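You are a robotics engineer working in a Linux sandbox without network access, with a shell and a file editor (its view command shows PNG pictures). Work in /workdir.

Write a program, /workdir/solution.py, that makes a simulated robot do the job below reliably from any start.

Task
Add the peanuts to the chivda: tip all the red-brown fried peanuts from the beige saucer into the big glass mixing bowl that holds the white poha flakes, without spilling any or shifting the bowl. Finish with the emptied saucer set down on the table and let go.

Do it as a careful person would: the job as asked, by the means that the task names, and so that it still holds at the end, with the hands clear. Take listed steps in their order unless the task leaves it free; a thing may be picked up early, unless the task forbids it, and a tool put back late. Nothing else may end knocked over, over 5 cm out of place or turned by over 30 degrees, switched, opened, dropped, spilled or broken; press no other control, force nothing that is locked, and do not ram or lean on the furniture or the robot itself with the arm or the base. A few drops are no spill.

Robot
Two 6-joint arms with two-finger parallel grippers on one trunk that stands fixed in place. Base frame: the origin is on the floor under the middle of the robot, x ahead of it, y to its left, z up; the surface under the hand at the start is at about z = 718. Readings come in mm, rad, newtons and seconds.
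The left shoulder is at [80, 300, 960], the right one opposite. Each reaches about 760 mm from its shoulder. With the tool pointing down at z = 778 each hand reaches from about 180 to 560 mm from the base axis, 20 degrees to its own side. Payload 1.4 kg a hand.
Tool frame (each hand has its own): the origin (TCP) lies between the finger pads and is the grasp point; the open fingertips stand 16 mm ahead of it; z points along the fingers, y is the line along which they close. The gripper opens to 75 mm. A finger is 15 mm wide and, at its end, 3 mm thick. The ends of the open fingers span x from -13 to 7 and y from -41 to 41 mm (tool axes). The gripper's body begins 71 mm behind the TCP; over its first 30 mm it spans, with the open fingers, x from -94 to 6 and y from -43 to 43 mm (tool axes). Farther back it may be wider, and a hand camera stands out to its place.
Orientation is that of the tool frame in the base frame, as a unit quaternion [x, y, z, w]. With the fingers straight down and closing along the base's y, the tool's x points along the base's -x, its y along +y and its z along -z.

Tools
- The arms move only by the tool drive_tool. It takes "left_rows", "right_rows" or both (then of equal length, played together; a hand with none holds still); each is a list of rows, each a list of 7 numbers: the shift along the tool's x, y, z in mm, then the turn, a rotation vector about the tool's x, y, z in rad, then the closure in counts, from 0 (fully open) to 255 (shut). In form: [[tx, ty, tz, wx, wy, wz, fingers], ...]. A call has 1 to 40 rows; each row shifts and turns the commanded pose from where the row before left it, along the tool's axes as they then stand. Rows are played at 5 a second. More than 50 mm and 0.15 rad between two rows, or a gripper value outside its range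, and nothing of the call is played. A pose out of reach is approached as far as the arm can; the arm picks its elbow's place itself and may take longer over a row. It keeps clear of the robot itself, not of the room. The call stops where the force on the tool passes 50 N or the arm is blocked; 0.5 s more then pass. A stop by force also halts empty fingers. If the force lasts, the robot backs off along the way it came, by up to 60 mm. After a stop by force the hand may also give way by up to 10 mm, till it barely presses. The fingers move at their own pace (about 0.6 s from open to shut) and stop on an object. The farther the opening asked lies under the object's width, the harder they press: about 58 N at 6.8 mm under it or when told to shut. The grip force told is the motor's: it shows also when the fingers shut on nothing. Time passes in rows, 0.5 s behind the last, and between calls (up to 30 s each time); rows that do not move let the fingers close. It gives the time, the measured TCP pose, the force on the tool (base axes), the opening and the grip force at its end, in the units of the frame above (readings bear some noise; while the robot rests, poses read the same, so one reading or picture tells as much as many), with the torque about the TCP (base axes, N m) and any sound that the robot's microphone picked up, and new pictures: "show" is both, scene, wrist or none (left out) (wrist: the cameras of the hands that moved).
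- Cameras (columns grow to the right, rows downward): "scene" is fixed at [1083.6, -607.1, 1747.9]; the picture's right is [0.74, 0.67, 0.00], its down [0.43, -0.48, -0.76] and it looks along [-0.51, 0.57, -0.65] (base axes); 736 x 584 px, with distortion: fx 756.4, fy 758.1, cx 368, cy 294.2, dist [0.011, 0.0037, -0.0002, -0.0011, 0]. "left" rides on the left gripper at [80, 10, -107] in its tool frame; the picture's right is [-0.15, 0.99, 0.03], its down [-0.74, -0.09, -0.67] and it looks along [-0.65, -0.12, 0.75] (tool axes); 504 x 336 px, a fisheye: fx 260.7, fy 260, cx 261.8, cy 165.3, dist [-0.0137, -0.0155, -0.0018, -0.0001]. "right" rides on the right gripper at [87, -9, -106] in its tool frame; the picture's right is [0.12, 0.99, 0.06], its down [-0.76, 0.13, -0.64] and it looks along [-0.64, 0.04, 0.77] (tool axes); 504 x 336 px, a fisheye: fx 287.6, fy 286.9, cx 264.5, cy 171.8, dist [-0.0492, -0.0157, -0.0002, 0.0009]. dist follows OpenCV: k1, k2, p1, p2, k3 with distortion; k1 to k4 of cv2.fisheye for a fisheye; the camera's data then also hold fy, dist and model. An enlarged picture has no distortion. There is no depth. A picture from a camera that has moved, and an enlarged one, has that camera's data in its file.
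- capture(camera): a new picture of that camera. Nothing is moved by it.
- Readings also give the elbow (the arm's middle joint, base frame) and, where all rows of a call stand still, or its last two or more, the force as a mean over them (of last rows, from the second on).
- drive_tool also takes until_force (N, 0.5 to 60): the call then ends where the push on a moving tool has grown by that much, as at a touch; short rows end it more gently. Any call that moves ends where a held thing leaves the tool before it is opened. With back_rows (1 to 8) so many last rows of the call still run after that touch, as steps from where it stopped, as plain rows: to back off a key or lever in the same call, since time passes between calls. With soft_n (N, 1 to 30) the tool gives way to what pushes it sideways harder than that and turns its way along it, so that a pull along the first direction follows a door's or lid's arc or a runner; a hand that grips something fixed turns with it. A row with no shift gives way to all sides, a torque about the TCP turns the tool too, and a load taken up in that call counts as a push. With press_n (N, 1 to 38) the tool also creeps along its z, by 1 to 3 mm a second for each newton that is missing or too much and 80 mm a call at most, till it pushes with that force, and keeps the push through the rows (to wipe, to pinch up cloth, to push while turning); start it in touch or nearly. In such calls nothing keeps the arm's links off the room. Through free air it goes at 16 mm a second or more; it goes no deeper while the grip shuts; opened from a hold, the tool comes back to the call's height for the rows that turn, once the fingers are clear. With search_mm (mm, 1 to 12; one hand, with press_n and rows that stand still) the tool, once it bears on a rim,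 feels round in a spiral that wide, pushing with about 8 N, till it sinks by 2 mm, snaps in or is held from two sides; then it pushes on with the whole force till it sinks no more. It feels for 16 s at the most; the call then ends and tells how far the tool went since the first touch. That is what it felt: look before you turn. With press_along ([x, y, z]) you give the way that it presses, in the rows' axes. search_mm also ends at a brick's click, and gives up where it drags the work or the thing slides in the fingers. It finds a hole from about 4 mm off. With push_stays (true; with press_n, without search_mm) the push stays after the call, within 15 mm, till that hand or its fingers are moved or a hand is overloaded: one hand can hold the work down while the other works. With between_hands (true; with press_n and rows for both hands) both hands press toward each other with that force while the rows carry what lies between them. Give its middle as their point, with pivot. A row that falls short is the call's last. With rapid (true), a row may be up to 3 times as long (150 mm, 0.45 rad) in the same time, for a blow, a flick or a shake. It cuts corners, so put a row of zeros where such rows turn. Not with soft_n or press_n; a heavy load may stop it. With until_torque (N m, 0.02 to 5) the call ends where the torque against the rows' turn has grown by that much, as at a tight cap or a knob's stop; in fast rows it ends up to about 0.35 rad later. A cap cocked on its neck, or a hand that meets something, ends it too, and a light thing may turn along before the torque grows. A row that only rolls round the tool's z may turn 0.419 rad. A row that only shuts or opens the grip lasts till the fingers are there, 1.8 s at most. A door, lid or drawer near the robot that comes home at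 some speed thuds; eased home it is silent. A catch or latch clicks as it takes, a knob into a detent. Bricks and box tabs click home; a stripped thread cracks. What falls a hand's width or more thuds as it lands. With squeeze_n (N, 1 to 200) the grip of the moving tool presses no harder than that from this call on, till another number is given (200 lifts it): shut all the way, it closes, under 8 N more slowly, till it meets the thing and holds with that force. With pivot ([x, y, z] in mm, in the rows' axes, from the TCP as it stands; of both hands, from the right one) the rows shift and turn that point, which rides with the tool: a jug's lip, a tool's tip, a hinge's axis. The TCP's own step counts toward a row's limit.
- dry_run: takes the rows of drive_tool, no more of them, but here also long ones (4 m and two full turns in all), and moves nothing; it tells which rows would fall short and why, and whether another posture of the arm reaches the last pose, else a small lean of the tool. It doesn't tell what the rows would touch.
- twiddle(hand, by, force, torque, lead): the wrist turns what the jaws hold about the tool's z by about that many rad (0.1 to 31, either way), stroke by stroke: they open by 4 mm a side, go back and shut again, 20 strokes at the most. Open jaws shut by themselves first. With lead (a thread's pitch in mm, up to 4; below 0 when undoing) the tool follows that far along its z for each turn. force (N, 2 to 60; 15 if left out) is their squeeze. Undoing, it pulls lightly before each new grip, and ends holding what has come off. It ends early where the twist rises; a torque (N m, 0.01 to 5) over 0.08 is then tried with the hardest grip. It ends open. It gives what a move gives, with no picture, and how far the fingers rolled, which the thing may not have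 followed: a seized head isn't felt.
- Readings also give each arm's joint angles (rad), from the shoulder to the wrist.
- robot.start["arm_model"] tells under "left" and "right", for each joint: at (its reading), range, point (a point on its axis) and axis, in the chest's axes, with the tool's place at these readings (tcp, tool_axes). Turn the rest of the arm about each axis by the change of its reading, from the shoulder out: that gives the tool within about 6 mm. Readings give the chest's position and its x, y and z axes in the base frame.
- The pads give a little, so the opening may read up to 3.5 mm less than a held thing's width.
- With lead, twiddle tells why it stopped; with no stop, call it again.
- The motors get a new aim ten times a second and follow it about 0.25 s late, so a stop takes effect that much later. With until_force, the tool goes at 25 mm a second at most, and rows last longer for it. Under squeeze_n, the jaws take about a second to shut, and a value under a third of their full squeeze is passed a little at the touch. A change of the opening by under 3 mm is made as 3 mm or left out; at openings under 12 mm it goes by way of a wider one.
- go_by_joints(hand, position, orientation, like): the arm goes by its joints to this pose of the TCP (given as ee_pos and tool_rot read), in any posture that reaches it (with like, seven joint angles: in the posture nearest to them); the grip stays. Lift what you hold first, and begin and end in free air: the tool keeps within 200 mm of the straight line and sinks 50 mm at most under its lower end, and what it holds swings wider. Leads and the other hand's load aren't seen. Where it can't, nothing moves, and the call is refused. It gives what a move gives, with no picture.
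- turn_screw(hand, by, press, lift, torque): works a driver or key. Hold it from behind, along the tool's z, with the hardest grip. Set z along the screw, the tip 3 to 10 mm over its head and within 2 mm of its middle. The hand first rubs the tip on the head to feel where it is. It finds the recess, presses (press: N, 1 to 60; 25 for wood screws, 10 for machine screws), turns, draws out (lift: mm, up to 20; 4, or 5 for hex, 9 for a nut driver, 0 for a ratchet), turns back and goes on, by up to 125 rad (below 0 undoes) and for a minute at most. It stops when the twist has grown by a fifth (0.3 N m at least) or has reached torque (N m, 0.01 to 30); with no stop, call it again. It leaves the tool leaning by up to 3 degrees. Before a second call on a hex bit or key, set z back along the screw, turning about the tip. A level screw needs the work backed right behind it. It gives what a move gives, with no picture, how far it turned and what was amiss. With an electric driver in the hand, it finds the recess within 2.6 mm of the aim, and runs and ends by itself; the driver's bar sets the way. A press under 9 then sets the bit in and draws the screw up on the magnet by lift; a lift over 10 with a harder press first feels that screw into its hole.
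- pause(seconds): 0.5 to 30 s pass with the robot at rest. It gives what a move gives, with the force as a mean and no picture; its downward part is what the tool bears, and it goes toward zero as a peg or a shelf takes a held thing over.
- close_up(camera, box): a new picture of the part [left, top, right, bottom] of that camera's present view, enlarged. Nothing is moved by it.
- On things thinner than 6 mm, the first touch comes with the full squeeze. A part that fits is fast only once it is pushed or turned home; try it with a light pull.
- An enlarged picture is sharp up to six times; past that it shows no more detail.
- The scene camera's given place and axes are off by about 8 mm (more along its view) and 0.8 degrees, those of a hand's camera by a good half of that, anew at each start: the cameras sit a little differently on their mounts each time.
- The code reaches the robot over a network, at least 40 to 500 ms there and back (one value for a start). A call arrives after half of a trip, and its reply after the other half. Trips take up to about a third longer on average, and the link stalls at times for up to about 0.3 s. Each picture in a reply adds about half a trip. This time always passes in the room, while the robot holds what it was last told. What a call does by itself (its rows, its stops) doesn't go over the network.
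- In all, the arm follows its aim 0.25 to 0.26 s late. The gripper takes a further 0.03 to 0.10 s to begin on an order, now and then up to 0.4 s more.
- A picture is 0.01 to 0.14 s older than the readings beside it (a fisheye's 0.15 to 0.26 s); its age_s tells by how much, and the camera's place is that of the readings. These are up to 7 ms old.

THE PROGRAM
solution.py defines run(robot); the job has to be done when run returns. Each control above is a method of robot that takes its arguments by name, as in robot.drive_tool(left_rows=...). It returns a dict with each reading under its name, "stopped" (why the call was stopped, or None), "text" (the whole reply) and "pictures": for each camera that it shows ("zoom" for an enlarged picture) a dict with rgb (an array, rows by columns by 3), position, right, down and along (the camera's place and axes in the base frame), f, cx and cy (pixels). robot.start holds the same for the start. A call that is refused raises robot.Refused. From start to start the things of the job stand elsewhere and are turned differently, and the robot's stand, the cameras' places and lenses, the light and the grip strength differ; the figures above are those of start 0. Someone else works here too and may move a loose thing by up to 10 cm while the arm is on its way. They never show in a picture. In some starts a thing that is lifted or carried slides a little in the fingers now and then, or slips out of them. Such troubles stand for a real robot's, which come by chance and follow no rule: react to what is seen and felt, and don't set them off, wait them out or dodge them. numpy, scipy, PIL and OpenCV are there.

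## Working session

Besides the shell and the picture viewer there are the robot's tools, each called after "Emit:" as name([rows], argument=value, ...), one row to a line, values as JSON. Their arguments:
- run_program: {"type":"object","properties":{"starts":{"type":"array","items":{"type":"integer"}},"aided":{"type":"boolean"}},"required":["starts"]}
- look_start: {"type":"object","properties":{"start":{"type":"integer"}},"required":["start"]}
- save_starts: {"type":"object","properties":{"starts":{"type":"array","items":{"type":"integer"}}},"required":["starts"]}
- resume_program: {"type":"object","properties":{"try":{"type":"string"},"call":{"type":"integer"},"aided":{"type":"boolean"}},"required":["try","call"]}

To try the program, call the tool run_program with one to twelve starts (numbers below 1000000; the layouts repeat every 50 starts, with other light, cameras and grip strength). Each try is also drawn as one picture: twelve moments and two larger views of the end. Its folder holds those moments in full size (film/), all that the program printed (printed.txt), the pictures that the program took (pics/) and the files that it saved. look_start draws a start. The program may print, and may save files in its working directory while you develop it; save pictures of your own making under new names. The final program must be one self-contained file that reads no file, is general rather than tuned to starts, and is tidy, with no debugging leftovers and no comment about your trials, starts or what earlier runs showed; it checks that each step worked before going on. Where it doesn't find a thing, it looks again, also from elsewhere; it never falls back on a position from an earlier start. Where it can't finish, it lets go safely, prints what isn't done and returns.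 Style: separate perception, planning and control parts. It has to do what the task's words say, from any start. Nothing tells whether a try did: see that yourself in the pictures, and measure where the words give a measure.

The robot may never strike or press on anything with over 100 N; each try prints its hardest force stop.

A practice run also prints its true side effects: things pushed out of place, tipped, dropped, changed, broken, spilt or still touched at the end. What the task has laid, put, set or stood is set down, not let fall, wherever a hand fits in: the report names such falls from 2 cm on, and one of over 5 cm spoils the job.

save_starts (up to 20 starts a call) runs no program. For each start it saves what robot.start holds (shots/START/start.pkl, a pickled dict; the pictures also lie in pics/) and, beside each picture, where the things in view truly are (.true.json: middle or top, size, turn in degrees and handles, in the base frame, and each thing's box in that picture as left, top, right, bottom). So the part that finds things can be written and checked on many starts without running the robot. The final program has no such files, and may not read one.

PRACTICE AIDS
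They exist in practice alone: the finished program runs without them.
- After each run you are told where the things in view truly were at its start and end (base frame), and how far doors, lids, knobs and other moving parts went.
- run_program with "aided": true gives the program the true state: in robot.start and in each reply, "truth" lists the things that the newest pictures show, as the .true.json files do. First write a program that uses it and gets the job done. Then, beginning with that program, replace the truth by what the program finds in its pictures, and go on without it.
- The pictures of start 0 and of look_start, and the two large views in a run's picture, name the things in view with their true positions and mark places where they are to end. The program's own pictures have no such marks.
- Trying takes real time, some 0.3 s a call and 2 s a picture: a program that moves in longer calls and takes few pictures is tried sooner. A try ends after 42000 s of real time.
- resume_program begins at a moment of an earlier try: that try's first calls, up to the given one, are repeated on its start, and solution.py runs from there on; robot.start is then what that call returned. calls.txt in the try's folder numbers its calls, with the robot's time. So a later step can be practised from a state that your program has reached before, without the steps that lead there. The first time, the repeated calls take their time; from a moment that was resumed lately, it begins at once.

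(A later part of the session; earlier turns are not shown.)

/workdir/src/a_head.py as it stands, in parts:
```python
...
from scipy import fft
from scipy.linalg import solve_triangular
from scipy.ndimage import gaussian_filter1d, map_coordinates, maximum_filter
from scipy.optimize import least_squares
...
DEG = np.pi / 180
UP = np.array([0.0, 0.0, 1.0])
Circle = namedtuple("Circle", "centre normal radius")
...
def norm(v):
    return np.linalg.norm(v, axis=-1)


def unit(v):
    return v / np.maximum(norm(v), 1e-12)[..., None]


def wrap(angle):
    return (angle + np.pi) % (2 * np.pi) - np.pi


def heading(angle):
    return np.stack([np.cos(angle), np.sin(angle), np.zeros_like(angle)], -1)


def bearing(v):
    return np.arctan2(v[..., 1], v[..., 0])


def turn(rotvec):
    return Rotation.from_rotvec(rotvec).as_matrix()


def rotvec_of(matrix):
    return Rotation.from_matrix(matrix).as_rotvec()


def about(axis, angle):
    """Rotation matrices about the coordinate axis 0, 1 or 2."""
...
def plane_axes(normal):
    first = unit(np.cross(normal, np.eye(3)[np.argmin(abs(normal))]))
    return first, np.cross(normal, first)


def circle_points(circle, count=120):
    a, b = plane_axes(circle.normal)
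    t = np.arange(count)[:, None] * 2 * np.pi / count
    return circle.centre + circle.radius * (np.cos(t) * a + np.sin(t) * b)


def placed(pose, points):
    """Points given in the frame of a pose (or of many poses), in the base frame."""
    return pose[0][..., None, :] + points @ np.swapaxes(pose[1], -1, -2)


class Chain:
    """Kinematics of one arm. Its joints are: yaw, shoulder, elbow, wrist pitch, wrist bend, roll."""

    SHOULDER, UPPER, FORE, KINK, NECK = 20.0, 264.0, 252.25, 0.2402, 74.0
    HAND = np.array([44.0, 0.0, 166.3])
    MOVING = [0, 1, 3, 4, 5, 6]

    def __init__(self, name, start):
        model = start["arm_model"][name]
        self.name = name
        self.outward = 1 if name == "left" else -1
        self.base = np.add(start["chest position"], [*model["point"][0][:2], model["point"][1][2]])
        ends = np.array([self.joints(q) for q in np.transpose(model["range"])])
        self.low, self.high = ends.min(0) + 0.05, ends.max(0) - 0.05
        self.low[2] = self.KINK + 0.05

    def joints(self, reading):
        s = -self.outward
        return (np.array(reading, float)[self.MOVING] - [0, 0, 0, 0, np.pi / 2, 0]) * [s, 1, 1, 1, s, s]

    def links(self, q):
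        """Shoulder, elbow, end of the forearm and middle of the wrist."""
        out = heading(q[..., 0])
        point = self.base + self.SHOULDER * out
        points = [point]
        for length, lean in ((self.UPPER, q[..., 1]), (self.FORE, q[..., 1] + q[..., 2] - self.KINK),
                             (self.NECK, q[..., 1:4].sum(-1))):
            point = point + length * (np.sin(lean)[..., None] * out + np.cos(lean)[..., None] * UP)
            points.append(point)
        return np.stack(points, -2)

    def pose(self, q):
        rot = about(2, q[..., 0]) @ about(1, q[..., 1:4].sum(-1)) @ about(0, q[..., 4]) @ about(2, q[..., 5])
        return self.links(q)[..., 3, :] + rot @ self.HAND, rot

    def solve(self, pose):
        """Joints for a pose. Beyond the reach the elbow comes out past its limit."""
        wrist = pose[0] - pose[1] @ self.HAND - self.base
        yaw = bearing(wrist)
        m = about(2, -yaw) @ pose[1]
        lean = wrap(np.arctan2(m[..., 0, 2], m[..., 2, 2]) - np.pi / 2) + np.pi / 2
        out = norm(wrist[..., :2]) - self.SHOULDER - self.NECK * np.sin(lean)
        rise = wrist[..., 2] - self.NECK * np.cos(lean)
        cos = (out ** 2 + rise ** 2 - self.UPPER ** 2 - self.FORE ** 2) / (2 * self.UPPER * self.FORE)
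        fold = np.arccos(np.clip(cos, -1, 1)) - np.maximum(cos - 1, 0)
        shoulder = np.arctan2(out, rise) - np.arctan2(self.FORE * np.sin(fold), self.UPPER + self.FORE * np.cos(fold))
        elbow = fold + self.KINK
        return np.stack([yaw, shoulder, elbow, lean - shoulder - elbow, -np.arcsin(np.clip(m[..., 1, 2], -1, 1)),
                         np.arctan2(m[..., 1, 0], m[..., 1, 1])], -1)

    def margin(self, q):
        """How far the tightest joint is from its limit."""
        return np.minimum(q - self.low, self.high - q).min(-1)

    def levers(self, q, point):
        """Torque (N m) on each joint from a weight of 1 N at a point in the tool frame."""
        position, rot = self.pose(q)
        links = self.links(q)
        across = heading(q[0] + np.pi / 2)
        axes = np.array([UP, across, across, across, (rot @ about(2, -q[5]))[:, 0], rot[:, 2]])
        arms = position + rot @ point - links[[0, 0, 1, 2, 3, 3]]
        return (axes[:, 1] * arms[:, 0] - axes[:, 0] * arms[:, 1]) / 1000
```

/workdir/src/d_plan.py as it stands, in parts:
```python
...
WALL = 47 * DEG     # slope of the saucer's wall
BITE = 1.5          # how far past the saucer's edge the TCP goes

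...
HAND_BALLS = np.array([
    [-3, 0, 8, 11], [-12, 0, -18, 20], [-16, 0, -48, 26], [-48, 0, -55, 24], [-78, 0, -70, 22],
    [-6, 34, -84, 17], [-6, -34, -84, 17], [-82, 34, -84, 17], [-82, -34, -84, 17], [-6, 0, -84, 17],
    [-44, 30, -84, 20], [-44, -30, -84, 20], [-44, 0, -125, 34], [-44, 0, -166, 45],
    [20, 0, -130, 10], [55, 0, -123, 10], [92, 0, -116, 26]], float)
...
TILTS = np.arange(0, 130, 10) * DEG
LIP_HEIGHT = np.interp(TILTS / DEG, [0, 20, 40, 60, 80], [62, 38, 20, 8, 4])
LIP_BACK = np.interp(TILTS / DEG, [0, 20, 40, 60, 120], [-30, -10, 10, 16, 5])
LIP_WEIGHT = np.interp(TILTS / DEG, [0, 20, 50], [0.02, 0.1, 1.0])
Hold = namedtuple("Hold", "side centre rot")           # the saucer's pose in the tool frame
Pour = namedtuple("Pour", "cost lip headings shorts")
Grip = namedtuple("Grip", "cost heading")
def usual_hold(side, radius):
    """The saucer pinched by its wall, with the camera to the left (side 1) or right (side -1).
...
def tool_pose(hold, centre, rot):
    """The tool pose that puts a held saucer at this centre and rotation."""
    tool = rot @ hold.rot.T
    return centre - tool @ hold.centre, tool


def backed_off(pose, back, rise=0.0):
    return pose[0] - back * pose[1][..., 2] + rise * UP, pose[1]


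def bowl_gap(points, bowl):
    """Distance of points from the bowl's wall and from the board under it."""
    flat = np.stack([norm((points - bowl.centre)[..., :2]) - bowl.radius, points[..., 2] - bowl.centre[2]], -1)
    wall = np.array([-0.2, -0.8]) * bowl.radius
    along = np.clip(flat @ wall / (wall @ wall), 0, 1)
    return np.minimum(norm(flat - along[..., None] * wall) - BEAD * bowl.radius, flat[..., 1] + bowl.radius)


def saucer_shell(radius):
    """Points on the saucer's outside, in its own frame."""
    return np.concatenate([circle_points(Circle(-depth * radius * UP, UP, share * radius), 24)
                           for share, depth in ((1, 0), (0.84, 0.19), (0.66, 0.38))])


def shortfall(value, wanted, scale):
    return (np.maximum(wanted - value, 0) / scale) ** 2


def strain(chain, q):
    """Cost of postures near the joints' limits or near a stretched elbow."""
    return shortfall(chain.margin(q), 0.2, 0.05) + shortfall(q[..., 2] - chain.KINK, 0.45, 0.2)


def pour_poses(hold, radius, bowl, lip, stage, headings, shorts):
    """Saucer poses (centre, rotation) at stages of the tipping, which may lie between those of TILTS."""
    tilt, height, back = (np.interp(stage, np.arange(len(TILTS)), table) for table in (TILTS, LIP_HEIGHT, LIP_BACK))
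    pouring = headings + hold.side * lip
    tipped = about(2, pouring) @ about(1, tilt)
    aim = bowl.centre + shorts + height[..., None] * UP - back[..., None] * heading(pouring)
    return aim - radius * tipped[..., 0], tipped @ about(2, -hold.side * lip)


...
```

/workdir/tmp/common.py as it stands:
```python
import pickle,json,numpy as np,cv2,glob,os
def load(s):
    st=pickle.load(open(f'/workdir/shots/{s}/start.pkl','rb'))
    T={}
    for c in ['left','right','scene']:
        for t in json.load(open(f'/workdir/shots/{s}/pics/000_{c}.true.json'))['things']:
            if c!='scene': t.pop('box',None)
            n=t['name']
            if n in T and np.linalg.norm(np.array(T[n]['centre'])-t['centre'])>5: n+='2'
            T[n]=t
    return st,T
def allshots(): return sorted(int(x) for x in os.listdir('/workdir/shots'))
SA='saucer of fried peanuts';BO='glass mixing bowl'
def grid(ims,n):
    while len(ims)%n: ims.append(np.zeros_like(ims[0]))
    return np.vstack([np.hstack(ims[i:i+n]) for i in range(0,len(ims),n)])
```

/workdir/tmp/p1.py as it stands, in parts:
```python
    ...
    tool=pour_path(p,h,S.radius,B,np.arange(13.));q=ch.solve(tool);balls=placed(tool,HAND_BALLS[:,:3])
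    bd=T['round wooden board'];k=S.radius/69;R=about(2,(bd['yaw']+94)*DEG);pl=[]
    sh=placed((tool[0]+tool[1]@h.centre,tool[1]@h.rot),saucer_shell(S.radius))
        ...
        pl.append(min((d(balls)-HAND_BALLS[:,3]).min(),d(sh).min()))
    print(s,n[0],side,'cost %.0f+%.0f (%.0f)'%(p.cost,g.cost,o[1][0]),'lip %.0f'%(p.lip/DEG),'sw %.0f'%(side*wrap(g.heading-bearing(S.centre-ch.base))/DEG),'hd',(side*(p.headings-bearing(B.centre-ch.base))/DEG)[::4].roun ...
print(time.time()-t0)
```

View /workdir/tmp/m0.png

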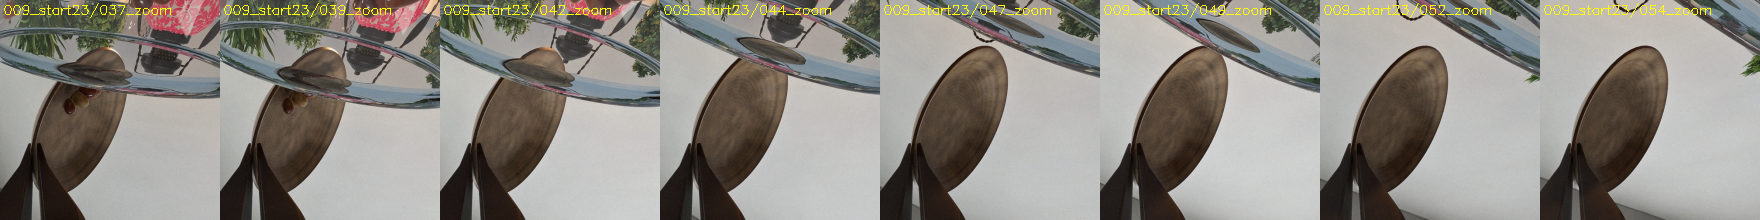

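```bash
cd /workdir; python3 - <<'E'
import re
s=open('src/a_head.py').read()
i=s.index('class Chain:')
s=s[:i]+'''class Chain:
    """Kinematics of one arm. Its joints are: yaw, shoulder, elbow, wrist pitch, wrist bend, roll."""

    SHOULDER, UPPER, FORE, KINK, NECK = 20.0, 264.0, 252.25, 0.2402, 74.0
    HAND = np.array([44.0, 0.0, 166.3])
    MOVING = [0, 1, 3, 4, 5, 6]

    def __init__(self, name, start):
        model = start["arm_model"][name]
        self.outward = 1 if name == "left" else -1
        self.base = np.add(start["chest position"], [*model["point"][0][:2], model["point"][1][2]])
        self.zero, self.tilt = np.zeros(6), np.eye(3)
        ends = np.array([self.joints(q) for q in np.transpose(model["range"])])
        self.low, self.high = ends.min(0) + 0.07, ends.max(0) - 0.07
        self.low[2] = self.KINK + 0.15

    def corrected(self, zero, shift, tilt):
        """This arm with errors of its joints' zeros and of its foot's place."""
        chain = copy(self)
        chain.zero, chain.base, chain.tilt = zero, self.base + shift, turn([*tilt, 0])
        return chain

    def joints(self, reading):
        s = -self.outward
        return (np.array(reading, float)[self.MOVING] - [0, 0, 0, 0, np.pi / 2, 0]) * [s, 1, 1, 1, s, s]

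    def links(self, q):
        """Shoulder, elbow, end of the forearm and middle of the wrist."""
        q = q + self.zero
        out = heading(q[..., 0])
        points = [self.SHOULDER * out]
        for length, lean in ((self.UPPER, q[..., 1]), (self.FORE, q[..., 1] + q[..., 2] - self.KINK),
                             (self.NECK, q[..., 1:4].sum(-1))):
            points.append(points[-1] + length * (np.sin(lean)[..., None] * out + np.cos(lean)[..., None] * UP))
        return self.base + np.stack(points, -2) @ self.tilt.T

    def pose(self, q):
        a = q + self.zero
        rot = (self.tilt @ about(2, a[..., 0]) @ about(1, a[..., 1:4].sum(-1))
               @ about(0, a[..., 4]) @ about(2, a[..., 5]))
        return self.links(q)[..., 3, :] + rot @ self.HAND, rot

    def solve(self, pose):
        """Joints for a pose. Beyond the reach the elbow comes out past its limit."""
        wrist = (pose[0] - pose[1] @ self.HAND - self.base) @ self.tilt
        yaw = bearing(wrist)
        m = about(2, -yaw) @ self.tilt.T @ pose[1]
        lean = wrap(np.arctan2(m[..., 0, 2], m[..., 2, 2]) - np.pi / 2) + np.pi / 2
        out = norm(wrist[..., :2]) - self.SHOULDER - self.NECK * np.sin(lean)
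        rise = wrist[..., 2] - self.NECK * np.cos(lean)
        cos = (out ** 2 + rise ** 2 - self.UPPER ** 2 - self.FORE ** 2) / (2 * self.UPPER * self.FORE)
        fold = np.arccos(np.clip(cos, -1, 1)) - np.maximum(cos - 1, 0)
        shoulder = np.arctan2(out, rise) - np.arctan2(self.FORE * np.sin(fold), self.UPPER + self.FORE * np.cos(fold))
        elbow = fold + self.KINK
        bend, roll = -np.arcsin(np.clip(m[..., 1, 2], -1, 1)), np.arctan2(m[..., 1, 0], m[..., 1, 1])
        return np.stack([yaw, shoulder, elbow, lean - shoulder - elbow, bend, roll], -1) - self.zero

    def margin(self, q):
        """How far the tightest joint is from its limit."""
        return np.minimum(q - self.low, self.high - q).min(-1)

    def levers(self, q, point):
        """Torque (N m) on each joint from a weight of 1 N at a point of the tool frame."""
        def height(q):
            position, rot = self.pose(q)
            return (position + rot @ point)[..., 2]

        return height(q)[..., None] - height(q[..., None, :] + np.eye(6) / 1000)


'''
s=s.replace("from scipy.linalg import solve_triangular\n","")
s=s.replace('''class Chain:''','''def segment_gap(points, a, b):
    """Distance of points from the line segment between a and b."""
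    along = np.sum((points - a) * (b - a), -1) / np.sum((b - a) ** 2, -1)
    return norm(points - a - np.clip(along, 0, 1)[..., None] * (b - a))


def straight(start, end, count=20):
    """Poses along the straight way between two poses."""
    t = np.linspace(0, 1, count)[:, None]
    return start[0] + t * (end[0] - start[0]), turn(t * rotvec_of(end[1] @ start[1].T)) @ start[1]


def ramp(value, low, high):
    return np.clip((value - low) / (high - low), 0, 1)


class Chain:''')
open('src/a_head.py','w').write(s)
E
cat > src/b_see.py <<'E'
# ======================================================================================
# Perception
# ======================================================================================

SAUCER, BOWL = "saucer", "bowl"
HANDS = ("left", "right")
USUAL_TABLE = 785.0
USUAL_RADIUS = {SAUCER: 71.0, BOWL: 85.5}    # the bowl's is that of the middle of its rim's bead
HEIGHT = {SAUCER: 0.38, BOWL: 1.26}          # of the rim over the table, in radii (the bowl is on a board)
BEAD = 0.038                                 # half the thickness of the bowl's rim, in radii

# A traced rim: its circle, the parameters of that, rays to its edge (camera axes), the share of the whole
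# rim that was found, and the share of its visible part.
Sighting = namedtuple("Sighting", "circle x rays share clarity")


class View:
    """A picture with its camera."""

    def __init__(self, picture):
        self.rgb = cv2.GaussianBlur(np.asarray(picture["rgb"], np.float32), (0, 0), 0.6)
        self.hidden = np.zeros(self.rgb.shape[:2], np.uint8)
        self.position = np.array(picture["position"], float)
        self.rot = turn(rotvec_of(np.column_stack([picture[axis] for axis in ("right", "down", "along")])))
        self.focal = np.array([picture["f"], picture.get("fy", picture["f"])], float)
        self.middle = np.array([picture["cx"], picture["cy"]], float)
        self.fisheye = picture.get("model") == "fisheye"
        self.dist = np.array(picture.get("dist", np.zeros(5)), float)

    def seen_from(self, position, rot):
        view = copy(self)
        view.position, view.rot = position, rot
        return view

    def project(self, points):
        """Pixels of the points, and which of them lie in the picture."""
        x, y, z = np.moveaxis((points - self.position) @ self.rot, -1, 0)
        off = np.hypot(x, y) + 1e-9
        angle = np.arctan2(off, z)
        if self.fisheye:
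            scale = angle * np.polyval([*self.dist[3::-1], 1], np.minimum(angle, 1.3) ** 2) / off
            x, y = x * scale, y * scale
        else:
            k1, k2, p1, p2, k3 = self.dist
            x, y = x / np.maximum(z, 1), y / np.maximum(z, 1)
            r2 = np.minimum(x * x + y * y, 1)
            scale = 1 + r2 * (k1 + r2 * (k2 + r2 * k3))
            x, y = (x * scale + 2 * p1 * x * y + p2 * (r2 + 2 * x * x),
                    y * scale + 2 * p2 * x * y + p1 * (r2 + 2 * y * y))
        pixels = np.clip(np.stack([x, y], -1) * self.focal + self.middle, -5000, 5000).astype(np.float32)
        inside = np.all((pixels > 1) & (pixels < np.array(self.rgb.shape[1::-1]) - 2), -1) & (angle < 1.05)
        return pixels, inside

    def outline(self, points):
        """Mask of the pixels that the convex hull of the points covers."""
        hull = cv2.convexHull(self.project(points)[0].round().astype(np.int32))
        return cv2.fillConvexPoly(np.zeros_like(self.hidden), hull, 1)

    def without(self, points):
        """This view, less what the body with these corners hides."""
        view = copy(self)
        view.hidden = self.hidden | self.outline(points)
        return view

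    def colours(self, points):
        """Colours at a grid of points, and which of them can be seen."""
        pixels, inside = self.project(points)
        return (cv2.remap(self.rgb, pixels, None, cv2.INTER_LINEAR, borderMode=cv2.BORDER_REPLICATE),
                inside & (cv2.remap(self.hidden, pixels, None, cv2.INTER_NEAREST) == 0))


def without_fingers(view, tool, opening):
    corners = np.array([[x, opening / 2 + y, z] for z, xs, ys in ((15, (-12, 7), (-1, 4)), (-71, (-45, 7), (-1, 30)))
                        for x in xs for y in ys])
    return view.without(placed(tool, corners)).without(placed(tool, corners * [1, -1, 1]))


def tones(rgb):
    """Log brightness and warmth. Their differences depend little on exposure and colour cast."""
    log = np.log(rgb + 12)
    return log.mean(-1), log[..., 0] - log[..., 2]


def likeness(view, kind, circle):
    """How well the colours inside, on and outside a circle fit this vessel's rim, from 0 to 1."""
    shares = (0.84, 0.9, 0.95, 0.975, 1.0, 1.025, 1.05, 1.15, 1.25)
    spokes = circle_points(circle, 72) - circle.centre
    rgb, seen = view.colours(circle.centre + np.multiply.outer(shares, spokes))
    if seen[4].mean() < 0.3:
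        return 0.0
    light, warm = tones(rgb[:, seen[4]])
    inner, on, outer = warm[:2].mean(0), warm[2:7].min(0), warm[7:].mean(0)
    if kind == SAUCER:
        # A beige wall: somewhat warmer than the table around it, and no darker.
        return (ramp(np.percentile(inner - outer, 35), 0.03, 0.14) * ramp(np.median(inner - outer), 0.8, 0.55)
                * ramp(np.median(light[:2] - light[7:]), -0.25, 0.05))
    # A colourless rim, through which and around which the wooden board shows.
    return ramp(np.percentile(inner - on, 60), 0.03, 0.15) * ramp(np.percentile(outer - on, 75), 0.03, 0.15)


def ring_scores(rgb, seen, radii):
    """For each radius and centre in a top view: how much of that ring runs along edges."""
    tensor = sum(((cv2.Scharr(a, -1, 1, 0) + 1j * cv2.Scharr(a, -1, 0, 1)) / 32) ** 2 for a in tones(rgb))
    real, imag, size = (cv2.GaussianBlur(a, (0, 0), 1.0) for a in (tensor.real, tensor.imag, abs(tensor)))
    field = ((real + 1j * imag) / (size + 0.04 ** 2) * seen).astype(np.complex64)
    pad = int(max(radii)) + 3
    shape = [fft.next_fast_len(n + 2 * pad) for n in field.shape]
    spectrum = fft.fft2(field, shape)
    grid = np.arange(-pad, pad + 1)
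    grid = grid[None] + 1j * grid[:, None]
    scores = []
    for radius in radii:
        weight = np.clip(1 - abs(abs(grid) - radius), 0, 1)
        kernel = (weight / weight.sum() * np.exp(-2j * np.angle(grid))).astype(np.complex64)
        full = fft.ifft2(spectrum * fft.fft2(kernel, shape)).real
        scores.append(full[pad:pad + field.shape[0], pad:pad + field.shape[1]])
    return np.array(scores)


def find_rings(view, kind, guess, span, cell=2.5):
    """Level circles within span of a guessed one that may be this vessel's rim, the likeliest first."""
    radii = guess.radius * np.arange(0.79, 1.25, 0.03)
    grid = np.arange(-span - 1.5 * guess.radius, span + 1.5 * guess.radius, cell)
    points = guess.centre + np.stack(np.broadcast_arrays(grid[None], grid[:, None], 0), -1)
    rgb, seen = view.colours(points)
    if seen.sum() < 400:
        return []
    rows, columns = np.flatnonzero(seen.any(1)), np.flatnonzero(seen.any(0))
    part = np.s_[max(rows[0] - 15, 0):rows[-1] + 15, max(columns[0] - 15, 0):columns[-1] + 15]
    scores = ring_scores(rgb[part], seen[part], radii / cell)
    peaks = np.argwhere((scores == maximum_filter(scores, (3, 5, 5))) & (scores > 0.2))
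    found = []
    for i, y, x in peaks[np.argsort(-scores[tuple(peaks.T)])][:150]:
        circle = Circle(points[part][y, x], UP, radii[i])
        found.append((scores[i, y, x] * likeness(view, kind, circle), circle))
    return [circle for score, circle in sorted(found, key=lambda item: -item[0]) if score > 0.18][:5]


def rim_response(kind, rgb, step, radius, grain):
    """How much each sample of colour profiles that run outward across a rim looks like that rim."""
    def smoothed(a, width, order=0):
        return gaussian_filter1d(a, width / step, axis=1, order=order, mode="nearest")

    def shifted(a, distance):
        return a[:, np.clip(np.arange(a.shape[1]) + int(round(distance / step)), 0, a.shape[1] - 1)]

    change = smoothed(rgb, grain, order=1) * (2.5 * grain / step) / (smoothed(rgb, 4 * grain) + 12)
    light, warm = change.mean(-1), change[..., 0] - change[..., 2]
    if kind == SAUCER:
        edge = np.maximum(np.maximum(-light, 0.5 * light) - 2 * warm, 0)
        return edge / (edge + 0.5)
    edge = np.hypot(light, warm)
    edge = edge / (edge + 0.25)
    half = BEAD * radius
    warmth = smoothed(tones(rgb)[1], 0.4 * half)
    dip = (shifted(warmth, 1.8 * half) + shifted(warmth, -1.8 * half)) / 2 - warmth
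    return 0.6 * np.sqrt(shifted(edge, half) * shifted(edge, -half)) + 0.4 * np.tanh(dip / 0.25)


def rim_misses(rays, origin, circle):
    """Angle by which each ray from the origin passes outside a circle."""
    centre, normal, radius = circle.centre - origin, circle.normal, circle.radius
    height, slant = centre @ normal, rays @ normal
    offset = height * rays - slant[:, None] * centre
    outward = unit(offset)
    gradient = height * outward - (outward @ centre + radius * np.sign(slant))[:, None] * normal
    return (norm(offset) - radius * abs(slant)) / norm(gradient)


def circles_near(guess, lean):
    """The family of circles around a guess, by five parameters of about unit size."""
    a, b = plane_axes(guess.normal)
    return lambda x: Circle(guess.centre + 25 * x[:3], unit(guess.normal + lean * (x[3] * a + x[4] * b)), guess.radius)


def trace_rim(view, kind, family, x, reach):
    """Fits a circle of a family to the rim in a picture, beginning at x, within about reach of it."""
    first = family(x)
    grain = max(0.6, 0.7 * norm(first.centre - view.position) / view.focal[0])
    tolerance = max(1.0, grain) * (1.0 if kind == SAUCER else 1.3)
    step = 0.25
    for width in np.geomspace(reach, 2.5, 4 if reach < 15 else 6):
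        points = circle_points(family(x)) - view.position
        across = unit(np.cross(np.roll(points, -1, 0) - np.roll(points, 1, 0), points))
        across *= np.sign(np.sum(across * (points - points.mean(0))))
        offsets = np.arange(-width - 8, width + 8, step)
        samples = points[:, None] + offsets[:, None] * across[:, None]
        rgb, seen = view.colours(samples + view.position)
        visible = seen[:, len(offsets) // 2]
        response = rim_response(kind, rgb, step, first.radius, grain) * seen
        nearness = (1 - 0.3 * (offsets / width) ** 2) * (abs(offsets) <= width)
        best = np.arange(len(points)), np.argmax(gaussian_filter1d(response, 1.0, axis=0, mode="wrap") * nearness, 1)
        clear = (response[best] > 0.27) & visible
        if clear.sum() < 20:
            return Sighting(first, x, np.zeros((0, 3)), 0.0, 0.0)
        rays, ranges = unit(samples[best][clear]), norm(points[clear])
        weights = ranges / max(0.6 * tolerance, width / 4)
        x = least_squares(lambda x: np.r_[np.arcsinh(rim_misses(rays, view.position, family(x)) * weights), x],
                          x, max_nfev=25).x
    good = abs(rim_misses(rays, view.position, family(x))) * ranges < tolerance
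    return Sighting(family(x), x, rays[good] @ view.rot, good.sum() / len(points), good.sum() / visible.sum())


def search_rim(view, kind, guess, span, lean):
    """Sightings of a vessel within span of a guess, the best first. The camera may be off by about lean."""
    found = []
    tips = [(0, 0), (1, 0), (-1, 0), (0, 1), (0, -1)] if lean > 0.05 else [(0, 0)]
    for tip in tips:
        error = turn([tip[0] * lean, tip[1] * lean, 0])
        for ring in find_rings(view.seen_from(view.position, error @ view.rot), kind, guess, span):
            ring = Circle(view.position + (ring.centre - view.position) @ error, UP @ error, ring.radius)
            sighting = trace_rim(view, kind, circles_near(ring, lean), np.zeros(5), 9)
            like = likeness(view, kind, sighting.circle)
            if sighting.share > 0.45 and sighting.clarity > 0.65 and like > 0.4:
                found.append((sighting.share * sighting.clarity * like, sighting))
        if any(score > 0.7 for score, _ in found):
            break
    return [sighting for _, sighting in sorted(found, key=lambda item: -item[0])]


def peanut_area(view, saucer):
    """Area (mm2) of the patches inside the saucer's rim that are much redder than the rest of it."""
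    inside = (view.outline(circle_points(saucer._replace(radius=0.9 * saucer.radius))) > 0) & (view.hidden == 0)
    if inside.sum() < 500:
        return None
    log = np.log(cv2.GaussianBlur(view.rgb, (0, 0), 1.2) + 12)
    redness = log[..., 0] - log[..., 1]
    patches = (inside & (redness > np.percentile(redness[inside], 30) + 0.2)).astype(np.uint8)
    patches = cv2.morphologyEx(patches, cv2.MORPH_OPEN, np.ones((5, 5), np.uint8))
    return patches.sum() * (norm(saucer.centre - view.position) / view.focal[0]) ** 2


E
cat > src/c_belief.py <<'E'
class Belief:
    """Kalman filter over both rims (x, y, z, radius) and the errors of the cameras and the arms."""

    SCENE_ERRORS = [10.0] * 3 + [0.7 * DEG] * 3
    ARM_ERRORS = {"zero": np.array([1, 1.2, 1.5, 3, 3, 3]) * DEG, "shift": [8.0, 5.0, 5.0], "tilt": [0.8 * DEG] * 2,
                  "camera": [3.5] * 3 + [0.35 * DEG] * 3, "play": np.array([0.25, 0.2, 0.25, 0.35, 0.35, 0.35]) * DEG}
    EDGE_ERROR = 3.0        # of one traced point; generous, since neighbours err alike
    GATE = 35.0

    def __init__(self, chains):
        self.chains, self.known = chains, set()
        blocks = {SAUCER: [1e3, 1e3, 3, 2.5], BOWL: [1e3, 1e3, 9, 3], "scene": self.SCENE_ERRORS}
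        blocks.update({(hand, part): sigma for hand in HANDS for part, sigma in self.ARM_ERRORS.items()})
        ends = np.cumsum([len(sigma) for sigma in blocks.values()])
        self.at = {key: np.arange(end - len(sigma), end) for (key, sigma), end in zip(blocks.items(), ends)}
        self.x, table = np.zeros(ends[-1]), np.zeros(ends[-1])
        for kind, radius in USUAL_RADIUS.items():
            self.x[self.at[kind][2:]] = USUAL_TABLE + HEIGHT[kind] * radius, radius
            table[self.at[kind][2]] = 35.0
        scale = 0.06 * self.x
        self.cov = np.diag(np.concatenate(list(blocks.values())) ** 2) + np.outer(scale, scale) + np.outer(table, table)

    def circle(self, kind, x=None):
        state = (self.x if x is None else x)[self.at[kind]]
        return Circle(state[:3], UP, state[3])

    def table(self):
        saucer = self.circle(SAUCER)
        return saucer.centre[2] - HEIGHT[SAUCER] * saucer.radius

    def chain(self, hand, x=None):
        """The arm as it truly stands for given joint readings."""
        zero, play, shift, tilt = ((self.x if x is None else x)[self.at[hand, part]]
                                   for part in ("zero", "play", "shift", "tilt"))
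        return self.chains[hand].corrected(zero + play, shift, tilt)

    def view(self, shot, x=None):
        """A shot's view from where its camera truly is."""
        x = self.x if x is None else x
        position, rot = shot.view.position, shot.view.rot
        if shot.camera == "scene":
            error = x[self.at["scene"]]
            return shot.view.seen_from(position + error[:3], turn(error[3:]) @ rot)
        error = x[self.at[shot.camera, "camera"]]
        read, true = self.chains[shot.camera].pose(shot.joints), self.chain(shot.camera, x).pose(shot.joints)
        return shot.view.seen_from(true[0] + true[1] @ ((position - read[0]) @ read[1] + error[:3]),
                                   true[1] @ turn(error[3:]) @ read[1].T @ rot)

    def arm_moved(self, hand, change):
        """The play in the joints is taken up anew as they turn."""
        play = self.at[hand, "play"]
        keep = np.ones(len(self.x))
        keep[play] = 0.8 * np.exp(-norm(change) / 0.5)
        self.x, self.cov = self.x * keep, self.cov * np.outer(keep, keep)
        self.cov[play, play] += (1 - keep[play] ** 2) * self.ARM_ERRORS["play"] ** 2

    def fused(self, kind, shot, sighting, drift):
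        """(surprise, state, covariance) after a sighting, if the vessel may have moved by about drift."""
        place = self.at[kind][:2]
        keys = ["scene"] if shot.camera == "scene" else [(shot.camera, part) for part in self.ARM_ERRORS]
        used = np.concatenate([self.at[key] for key in [kind] + keys])
        cov, x = self.cov.copy(), self.x.copy()
        cov[place, place] += drift ** 2
        if drift:
            x[place] = sighting.circle.centre[:2]
        weight = norm(sighting.circle.centre) / self.EDGE_ERROR

        def misses(x):
            view = self.view(shot, x)
            return rim_misses(sighting.rays @ view.rot.T, view.position, self.circle(kind, x)) * weight

        view = self.view(shot)
        weight = norm(sighting.circle.centre - view.position) / self.EDGE_ERROR
        own = rim_misses(sighting.rays @ view.rot.T, view.position, sighting.circle) * weight
        for _ in range(4):
            error = misses(x)
            jacobian = np.zeros((len(error), len(x)))
            jacobian[:, used] = np.transpose([misses(x + step) - error for step in np.eye(len(x))[used] / 1e4]) * 1e4
            inverse = np.linalg.inv(jacobian @ cov @ jacobian.T + np.eye(len(error)))
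            news = jacobian @ (x - self.x) - error
            gain = cov @ jacobian.T @ inverse
            x = self.x + gain @ news
        rest = np.eye(len(x)) - gain @ jacobian
        return news @ inverse @ news - own @ own, x, rest @ cov @ rest.T + gain @ gain.T

    def absorb(self, kind, shot, sighting):
        """Takes in a sighting if it fits the vessel, where it was or moved along the table."""
        surprise, x, cov = self.fused(kind, shot, sighting, 60.0)
        if kind in self.known:
            still = self.fused(kind, shot, sighting, 0.0)
            if still[0] < surprise + 12:
                surprise, x, cov = still
        reach = min(norm((self.circle(kind, x).centre - chain.base)[:2]) for chain in self.chains.values())
        if not (surprise < self.GATE and reach < 950):
            return False
        self.x, self.cov = x, cov
        self.known.add(kind)
        return True

    def locate(self, kind, shot):
        """Looks for a standing vessel in a shot. Tells whether it was seen."""
        view, guess = self.view(shot), self.circle(kind)
        lean = 0.015
        if shot.camera != "scene":
            wrist = self.at[shot.camera, "zero"][3:]
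            lean = 0.03 + np.sqrt(self.cov[wrist, wrist].mean())
        if kind not in self.known:
            sightings = search_rim(view, kind, guess, 1200, lean)
        else:
            sightings = [trace_rim(view, kind, circles_near(guess, lean), np.zeros(5), 9)]
            if sightings[0].clarity < 0.9 or sightings[0].share < 0.45:
                sightings += search_rim(view, kind, guess, 160, lean)
            sightings = [s for s in sightings if s.share > 0.3 and s.clarity > 0.65]
            sightings.sort(key=lambda s: -s.share * s.clarity ** 2)
        return any(self.absorb(kind, shot, sighting) for sighting in sightings)


Shot = namedtuple("Shot", "camera view joints")


E
python3 - <<'E'
s=open('/workdir/src/d_plan.py').read()
i=s.index('def pour_poses')
s=s[:i]+'''def pour_poses(side, radius, bowl, stage, direction, short, lip):
    """Saucer poses (centre, rotation) at stages of the tipping, which may lie between those of TILTS.

    It pours along direction, displaced by short, over the point of its rim that is lip away from the fingers.
    """
    tilt, height, back = (np.interp(stage, np.arange(len(TILTS)), table) for table in (TILTS, LIP_HEIGHT, LIP_BACK))
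    tipped = about(2, direction) @ about(1, tilt)
    aim = bowl.centre + short + height[..., None] * UP - back[..., None] * heading(direction)
    return aim - radius * tipped[..., 0], tipped @ about(2, side * (lip - np.pi))


def cheapest_path(costs, axes):
    """Cheapest run through a grid of costs for each stage, where a step costs its squared length on the axes."""
    totals = [costs[0]]
    for cost in costs[1:]:
        total = totals[-1]
        for i, axis in enumerate(axes):
            total = np.moveaxis((np.moveaxis(total, i, -1)[..., None, :] + (axis[:, None] - axis) ** 2).min(-1), -1, i)
        totals.append(total + cost)
    path, steps = [], 0
    for total in totals[::-1]:
        path.insert(0, np.unravel_index(np.argmin(total + steps), total.shape))
        steps = sum((grid - grid[path[0]]) ** 2 for grid in np.meshgrid(*axes, indexing="ij"))
    return totals[-1].min(), np.array(path)


def plan_pour(chain, hold, radius, bowl):
    """The best way to tip the saucer sideways over the bowl, with the hand clear of it and on its near side."""
    outward = bearing(bowl.centre - chain.base)
    directions = outward + hold.side * np.arange(48, 160, 8) * DEG
    shorts = np.array([0.0, 8, 16, 24, 33, 44, 56, 70, 90])
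    lips = np.arange(76, 150, 8) * DEG
    stage, direction, short, lip = np.ix_(np.arange(len(TILTS)), directions, shorts, lips)
    centre, rot = pour_poses(hold.side, radius, bowl, stage, direction, -short[..., None] * heading(outward), lip)
    tool = tool_pose(hold, centre, rot)
    balls = placed(tool, HAND_BALLS[:, :3])
    hand_gap = (bowl_gap(balls, bowl) - HAND_BALLS[:, 3]).min(-1)
    saucer_gap = bowl_gap(placed((centre, rot[..., :1, :, :]), saucer_shell(radius)), bowl).min(-1)
    sideways = abs((balls - bowl.centre) @ heading(outward + np.pi / 2)).max(-1)
    costs = (strain(chain, chain.solve(tool)) + shortfall(hand_gap, 30, 6) + shortfall(saucer_gap, 18, 4)
             + LIP_WEIGHT[stage] * (short / 14) ** 2 + shortfall(-sideways, -110, 35)
             + shortfall(lip, 100 * DEG, 40 * DEG))
    cost, path = cheapest_path(costs, [directions / (22 * DEG), shorts / 28, lips / (22 * DEG)])
    return Pour(cost, directions[path[:, 0]], -shorts[path[:, 1], None] * heading(outward), lips[path[:, 2]])


def pour_path(pour, hold, radius, bowl, stages):
    """Tool poses at the given stages of a planned pour."""
    def at(values):
        return np.interp(stages, np.arange(len(TILTS)), gaussian_filter1d(values, 0.6, mode="nearest"))

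    short = np.stack([at(column) for column in pour.shorts.T], -1)
    return tool_pose(hold, *pour_poses(hold.side, radius, bowl, stages, at(pour.directions), short, at(pour.lips)))


def trunk_gap(chain, q):
    """Distance of the hand from its own upper arm and from the beam that carries the arms."""
    balls = placed(chain.pose(q), HAND_BALLS[:, :3])
    beam = norm(np.maximum(abs(balls - [30, 0, chain.base[2] - 110]) - [100, abs(chain.base[1]) + 100, 45], 0))
    links = chain.links(q)
    own = segment_gap(balls, links[..., :1, :] - 40 * UP, links[..., 1:2, :]) - 45
    return (np.minimum(beam, own) - HAND_BALLS[:, 3]).min(-1)


def headroom(chain, q, table, bowl):
    """How far the hand is above the low things on the table, the bowl and the tall things behind that."""
    balls = placed(chain.pose(q), HAND_BALLS[:, :3])
    offset = balls - bowl.centre
    tops = table + 40 + ramp(norm(offset[..., :2]), bowl.radius + 110, bowl.radius + 50) * (bowl.centre[2] - table - 30)
    tops = np.maximum(tops, table + 230 * ramp(offset @ heading(bearing(bowl.centre - chain.base)), -110, -30))
    return (balls[..., 2] - HAND_BALLS[:, 3] - tops).min(-1)


def plan_grip(chain, hold, saucer):
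    """The best heading from which to pinch the saucer's wall."""
    swing = np.arange(-40, 135, 5) * DEG
    headings = bearing(saucer.centre - chain.base) + hold.side * swing
    grip = tool_pose(hold, saucer.centre, about(2, headings))
    cost = ((swing - 15 * DEG) / (40 * DEG)) ** 2
    for back, rise in ((0, 0), (NEAR, 0), HOVER, (0, 80)):
        q = chain.solve(backed_off(grip, back, rise))
        cost = cost + strain(chain, q) + shortfall(trunk_gap(chain, q), 50, 10)
    return Grip(cost.min(), headings[cost.argmin()])


def plan_look(chain, target, table, bowl, roll=0.0):
    """Joints at which the hand's camera looks down at a point, past the fingers."""
    lean, distance = (a.ravel() for a in np.meshgrid(np.arange(110, 215, 5) * DEG, np.arange(230, 500, 20)))
    rot = about(2, bearing(target - chain.base)) @ about(1, lean) @ about(2, roll)
    sight = rot @ FREE_SIGHT
    q = chain.solve((target - rot @ CAMERA - distance[:, None] * sight, rot))
    cost = (strain(chain, q) + shortfall(trunk_gap(chain, q), 70, 10) + shortfall(headroom(chain, q, table, bowl), 65, 8)
            + ((distance - 250) / 100) ** 2 + shortfall(-sight[:, 2], 0.9, 0.15))
    return q[cost.argmin()]


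def plan_travel(chain, start, end, table, bowl):
    """A joint path for the empty hand, arched as far as needed to clear what stands on the table."""
    t = np.linspace(0, 1, 30)[:, None]
    position, rot = chain.pose(start + t * (end - start))
    arches = np.array([0.0, 25, 50, 80, 120])
    paths = chain.solve((position + arches[:, None, None] * np.sin(np.pi * t) * UP, rot))
    paths = np.clip(paths, chain.low, chain.high)
    costs = shortfall(headroom(chain, paths, table, bowl), 45, 15) + shortfall(trunk_gap(chain, paths), 50, 10)
    return paths[np.argmin(costs.sum(1) + arches / 10)]


def rest_posture(yaw):
    """Folded up, with the hand high and pointing down."""
    return np.array([yaw, -0.1, 1.45, 1.3, 0.0, 0.0])


def plan_parking(chain, targets, other_base, camera):
    """A rest posture that leaves the other arm its way to the targets and the fixed camera its view."""
    yaws = np.arange(-20, 85, 10) * DEG
    q = np.array([rest_posture(chain.outward * yaw) for yaw in yaws])
    points = np.concatenate([chain.links(q)[:, 1:], placed(chain.pose(q), HAND_BALLS[[0, -1], :3])], 1)
    cost = (yaws / (60 * DEG)) ** 2
    for target in targets:
        cost += shortfall(segment_gap(points[..., :2], other_base[:2], target[:2]).min(1), 300, 25)
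        cost += shortfall(segment_gap(points, camera, target).min(1), 170, 60)
    return q[cost.argmin()]


def plan_carry(chain, hold, start, end):
    """Tool poses that take the level saucer between two poses, moving sideways only at the greater height."""
    t = np.linspace(0, 1, 40)
    first, last = start[0] - chain.base, end[0] - chain.base
    rising = last[2] > first[2]
    upward = np.sin(np.pi / 2 * ramp(t, 0, 0.5)) if rising else 1 - np.sin(np.pi / 2 * ramp(t, 1, 0.5))
    onward = (1 - np.cos(np.pi * (ramp(t, 0.1, 1) if rising else ramp(t, 0, 0.9)))) / 2
    reach = norm(first[:2]) + onward * (norm(last[:2]) - norm(first[:2]))
    centre = reach[:, None] * heading(bearing(first) + onward * wrap(bearing(last) - bearing(first)))
    centre[:, 2] = first[2] + upward * (last[2] - first[2])
    return tool_pose(hold, chain.base + centre, turn(onward[:, None] * rotvec_of(end[1] @ start[1].T)) @ start[1])


def choose_hand(chains, saucer, bowl):
    """(cost, hand, side) of the best way to do the job with any of these arms."""
    options = []
    for hand, chain in chains.items():
        for side in (1, -1):
            hold = usual_hold(side, saucer.radius)
            cost = plan_grip(chain, hold, saucer).cost + plan_pour(chain, hold, saucer.radius, bowl).cost
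            options.append((cost, hand, side))
    return min(options)


'''
s=s.replace('"cost lip headings shorts"','"cost directions shorts lips"')
s=s.replace("BITE = 1.5          # how far past the saucer's edge the TCP goes","""BITE = 4.0          # how far past the saucer's edge the TCP goes
NEAR = 28.0         # how far back from the grip the fingers are lined up with the wall
HOVER = (50.0, 35.0)                                # how far back and up from the grip the approach begins
CAMERA = np.array([83.0, 0.0, -106.0])              # about where a hand's camera sits, in the tool frame
FREE_SIGHT = unit(np.array([-0.47, 0.0, 0.88]))     # and where it looks past the fingers""")
s=s.replace("[0, 20, 40, 60, 80], [62, 38, 20, 8, 4]","[0, 20, 40, 60, 90, 120], [64, 42, 24, 12, 6, 12]")
s=s.replace('''    flat = np.stack([norm((points - bowl.centre)[..., :2]) - bowl.radius, points[..., 2] - bowl.centre[2]], -1)
    wall = np.array([-0.2, -0.8]) * bowl.radius
    along = np.clip(flat @ wall / (wall @ wall), 0, 1)
    return np.minimum(norm(flat - along[..., None] * wall) - BEAD * bowl.radius, flat[..., 1] + bowl.radius)''','''    flat = np.stack([norm((points - bowl.centre)[..., :2]) - bowl.radius, points[..., 2] - bowl.centre[2]], -1)
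    wall = segment_gap(flat, np.zeros(2), np.array([-0.2, -0.8]) * bowl.radius)
    return np.minimum(wall - BEAD * bowl.radius, flat[..., 1] + bowl.radius)''')
s=s.replace("shortfall(chain.margin(q), 0.2, 0.05) + shortfall(q[..., 2] - chain.KINK, 0.45, 0.2)","shortfall(chain.margin(q), 0.18, 0.04) + shortfall(q[..., 2] - chain.KINK, 0.5, 0.25)")
open('/workdir/src/d_plan.py','w').write(s)
s=open('/workdir/tmp/p1.py').read()
s=s.replace("bd=T['round wooden board']","bd=T.get('round wooden board',dict(centre=[0,0,0],yaw=0))")
s=s.replace("'lip %.0f'%(p.lip/DEG)","'lip',(p.lips/DEG)[::4].round().astype(int)").replace("p.headings","p.directions")
s=s.replace("    print(s,n[0]","    if c>9 or min(pl)<35 or s%10==0 or s==34: print(s,n[0]")
open('/workdir/tmp/p1.py','w').write(s)
E
cd tmp; python3 p1.py
```

```text
0 l -1 cost 1+0 (17) lip [124 124 124 124] sw 25 hd [ 56  64  96 120] sh [0 0 0 0 0] m 0.24 gap 41 30 pl 60
2 l -1 cost 1+0 (1) lip [100 100 100 108] sw 15 hd [ 72  72  88 112] sh [0 0 0 0 0] m 0.27 gap 41 30 pl 34
10 l 1 cost 12+0 (12) lip [ 84  76  92 100] sw 15 hd [ 80  96 104 112] sh [55 24  0  0  0] m 0.22 gap 32 26 pl 59
20 r 1 cost 1+0 (1) lip [100 100 100 108] sw 15 hd [ 72  72  88 112] sh [0 0 0 0 0] m 0.25 gap 41 31 pl 16
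30 l -1 cost 1+0 (1) lip [124 124 124 124] sw 20 hd [ 56  64  96 120] sh [0 0 0 0 0] m 0.29 gap 41 30 pl 39
33 l 1 cost 6+0 (6) lip [ 84  76 100 100] sw 15 hd [ 80  96 112 112] sh [33  8  0  0  0] m 0.23 gap 41 29 pl 27
34 r 1 cost 1+0 (1) lip [ 92  92 100 100] sw 15 hd [ 80  88  96 112] sh [0 0 0 0 0] m 0.30 gap 41 32 pl 747
40 l -1 cost 1+0 (1) lip [116 116 116 116] sw 15 hd [ 64  64  88 120] sh [0 0 0 0 0] m 0.18 gap 41 30 pl 71
45 l -1 cost 3+0 (3) lip [ 84  84 100 100] sw 15 hd [ 80  88 104 112] sh [16  8  0  0  0] m 0.24 gap 41 30 pl 34
49 l -1 cost 10+0 (10) lip [ 92  76  92 100] sw 15 hd [ 72  96 104 112] sh [44 16  0  0  0] m 0.18 gap 41 26 pl 242
0.22177362442016602
```

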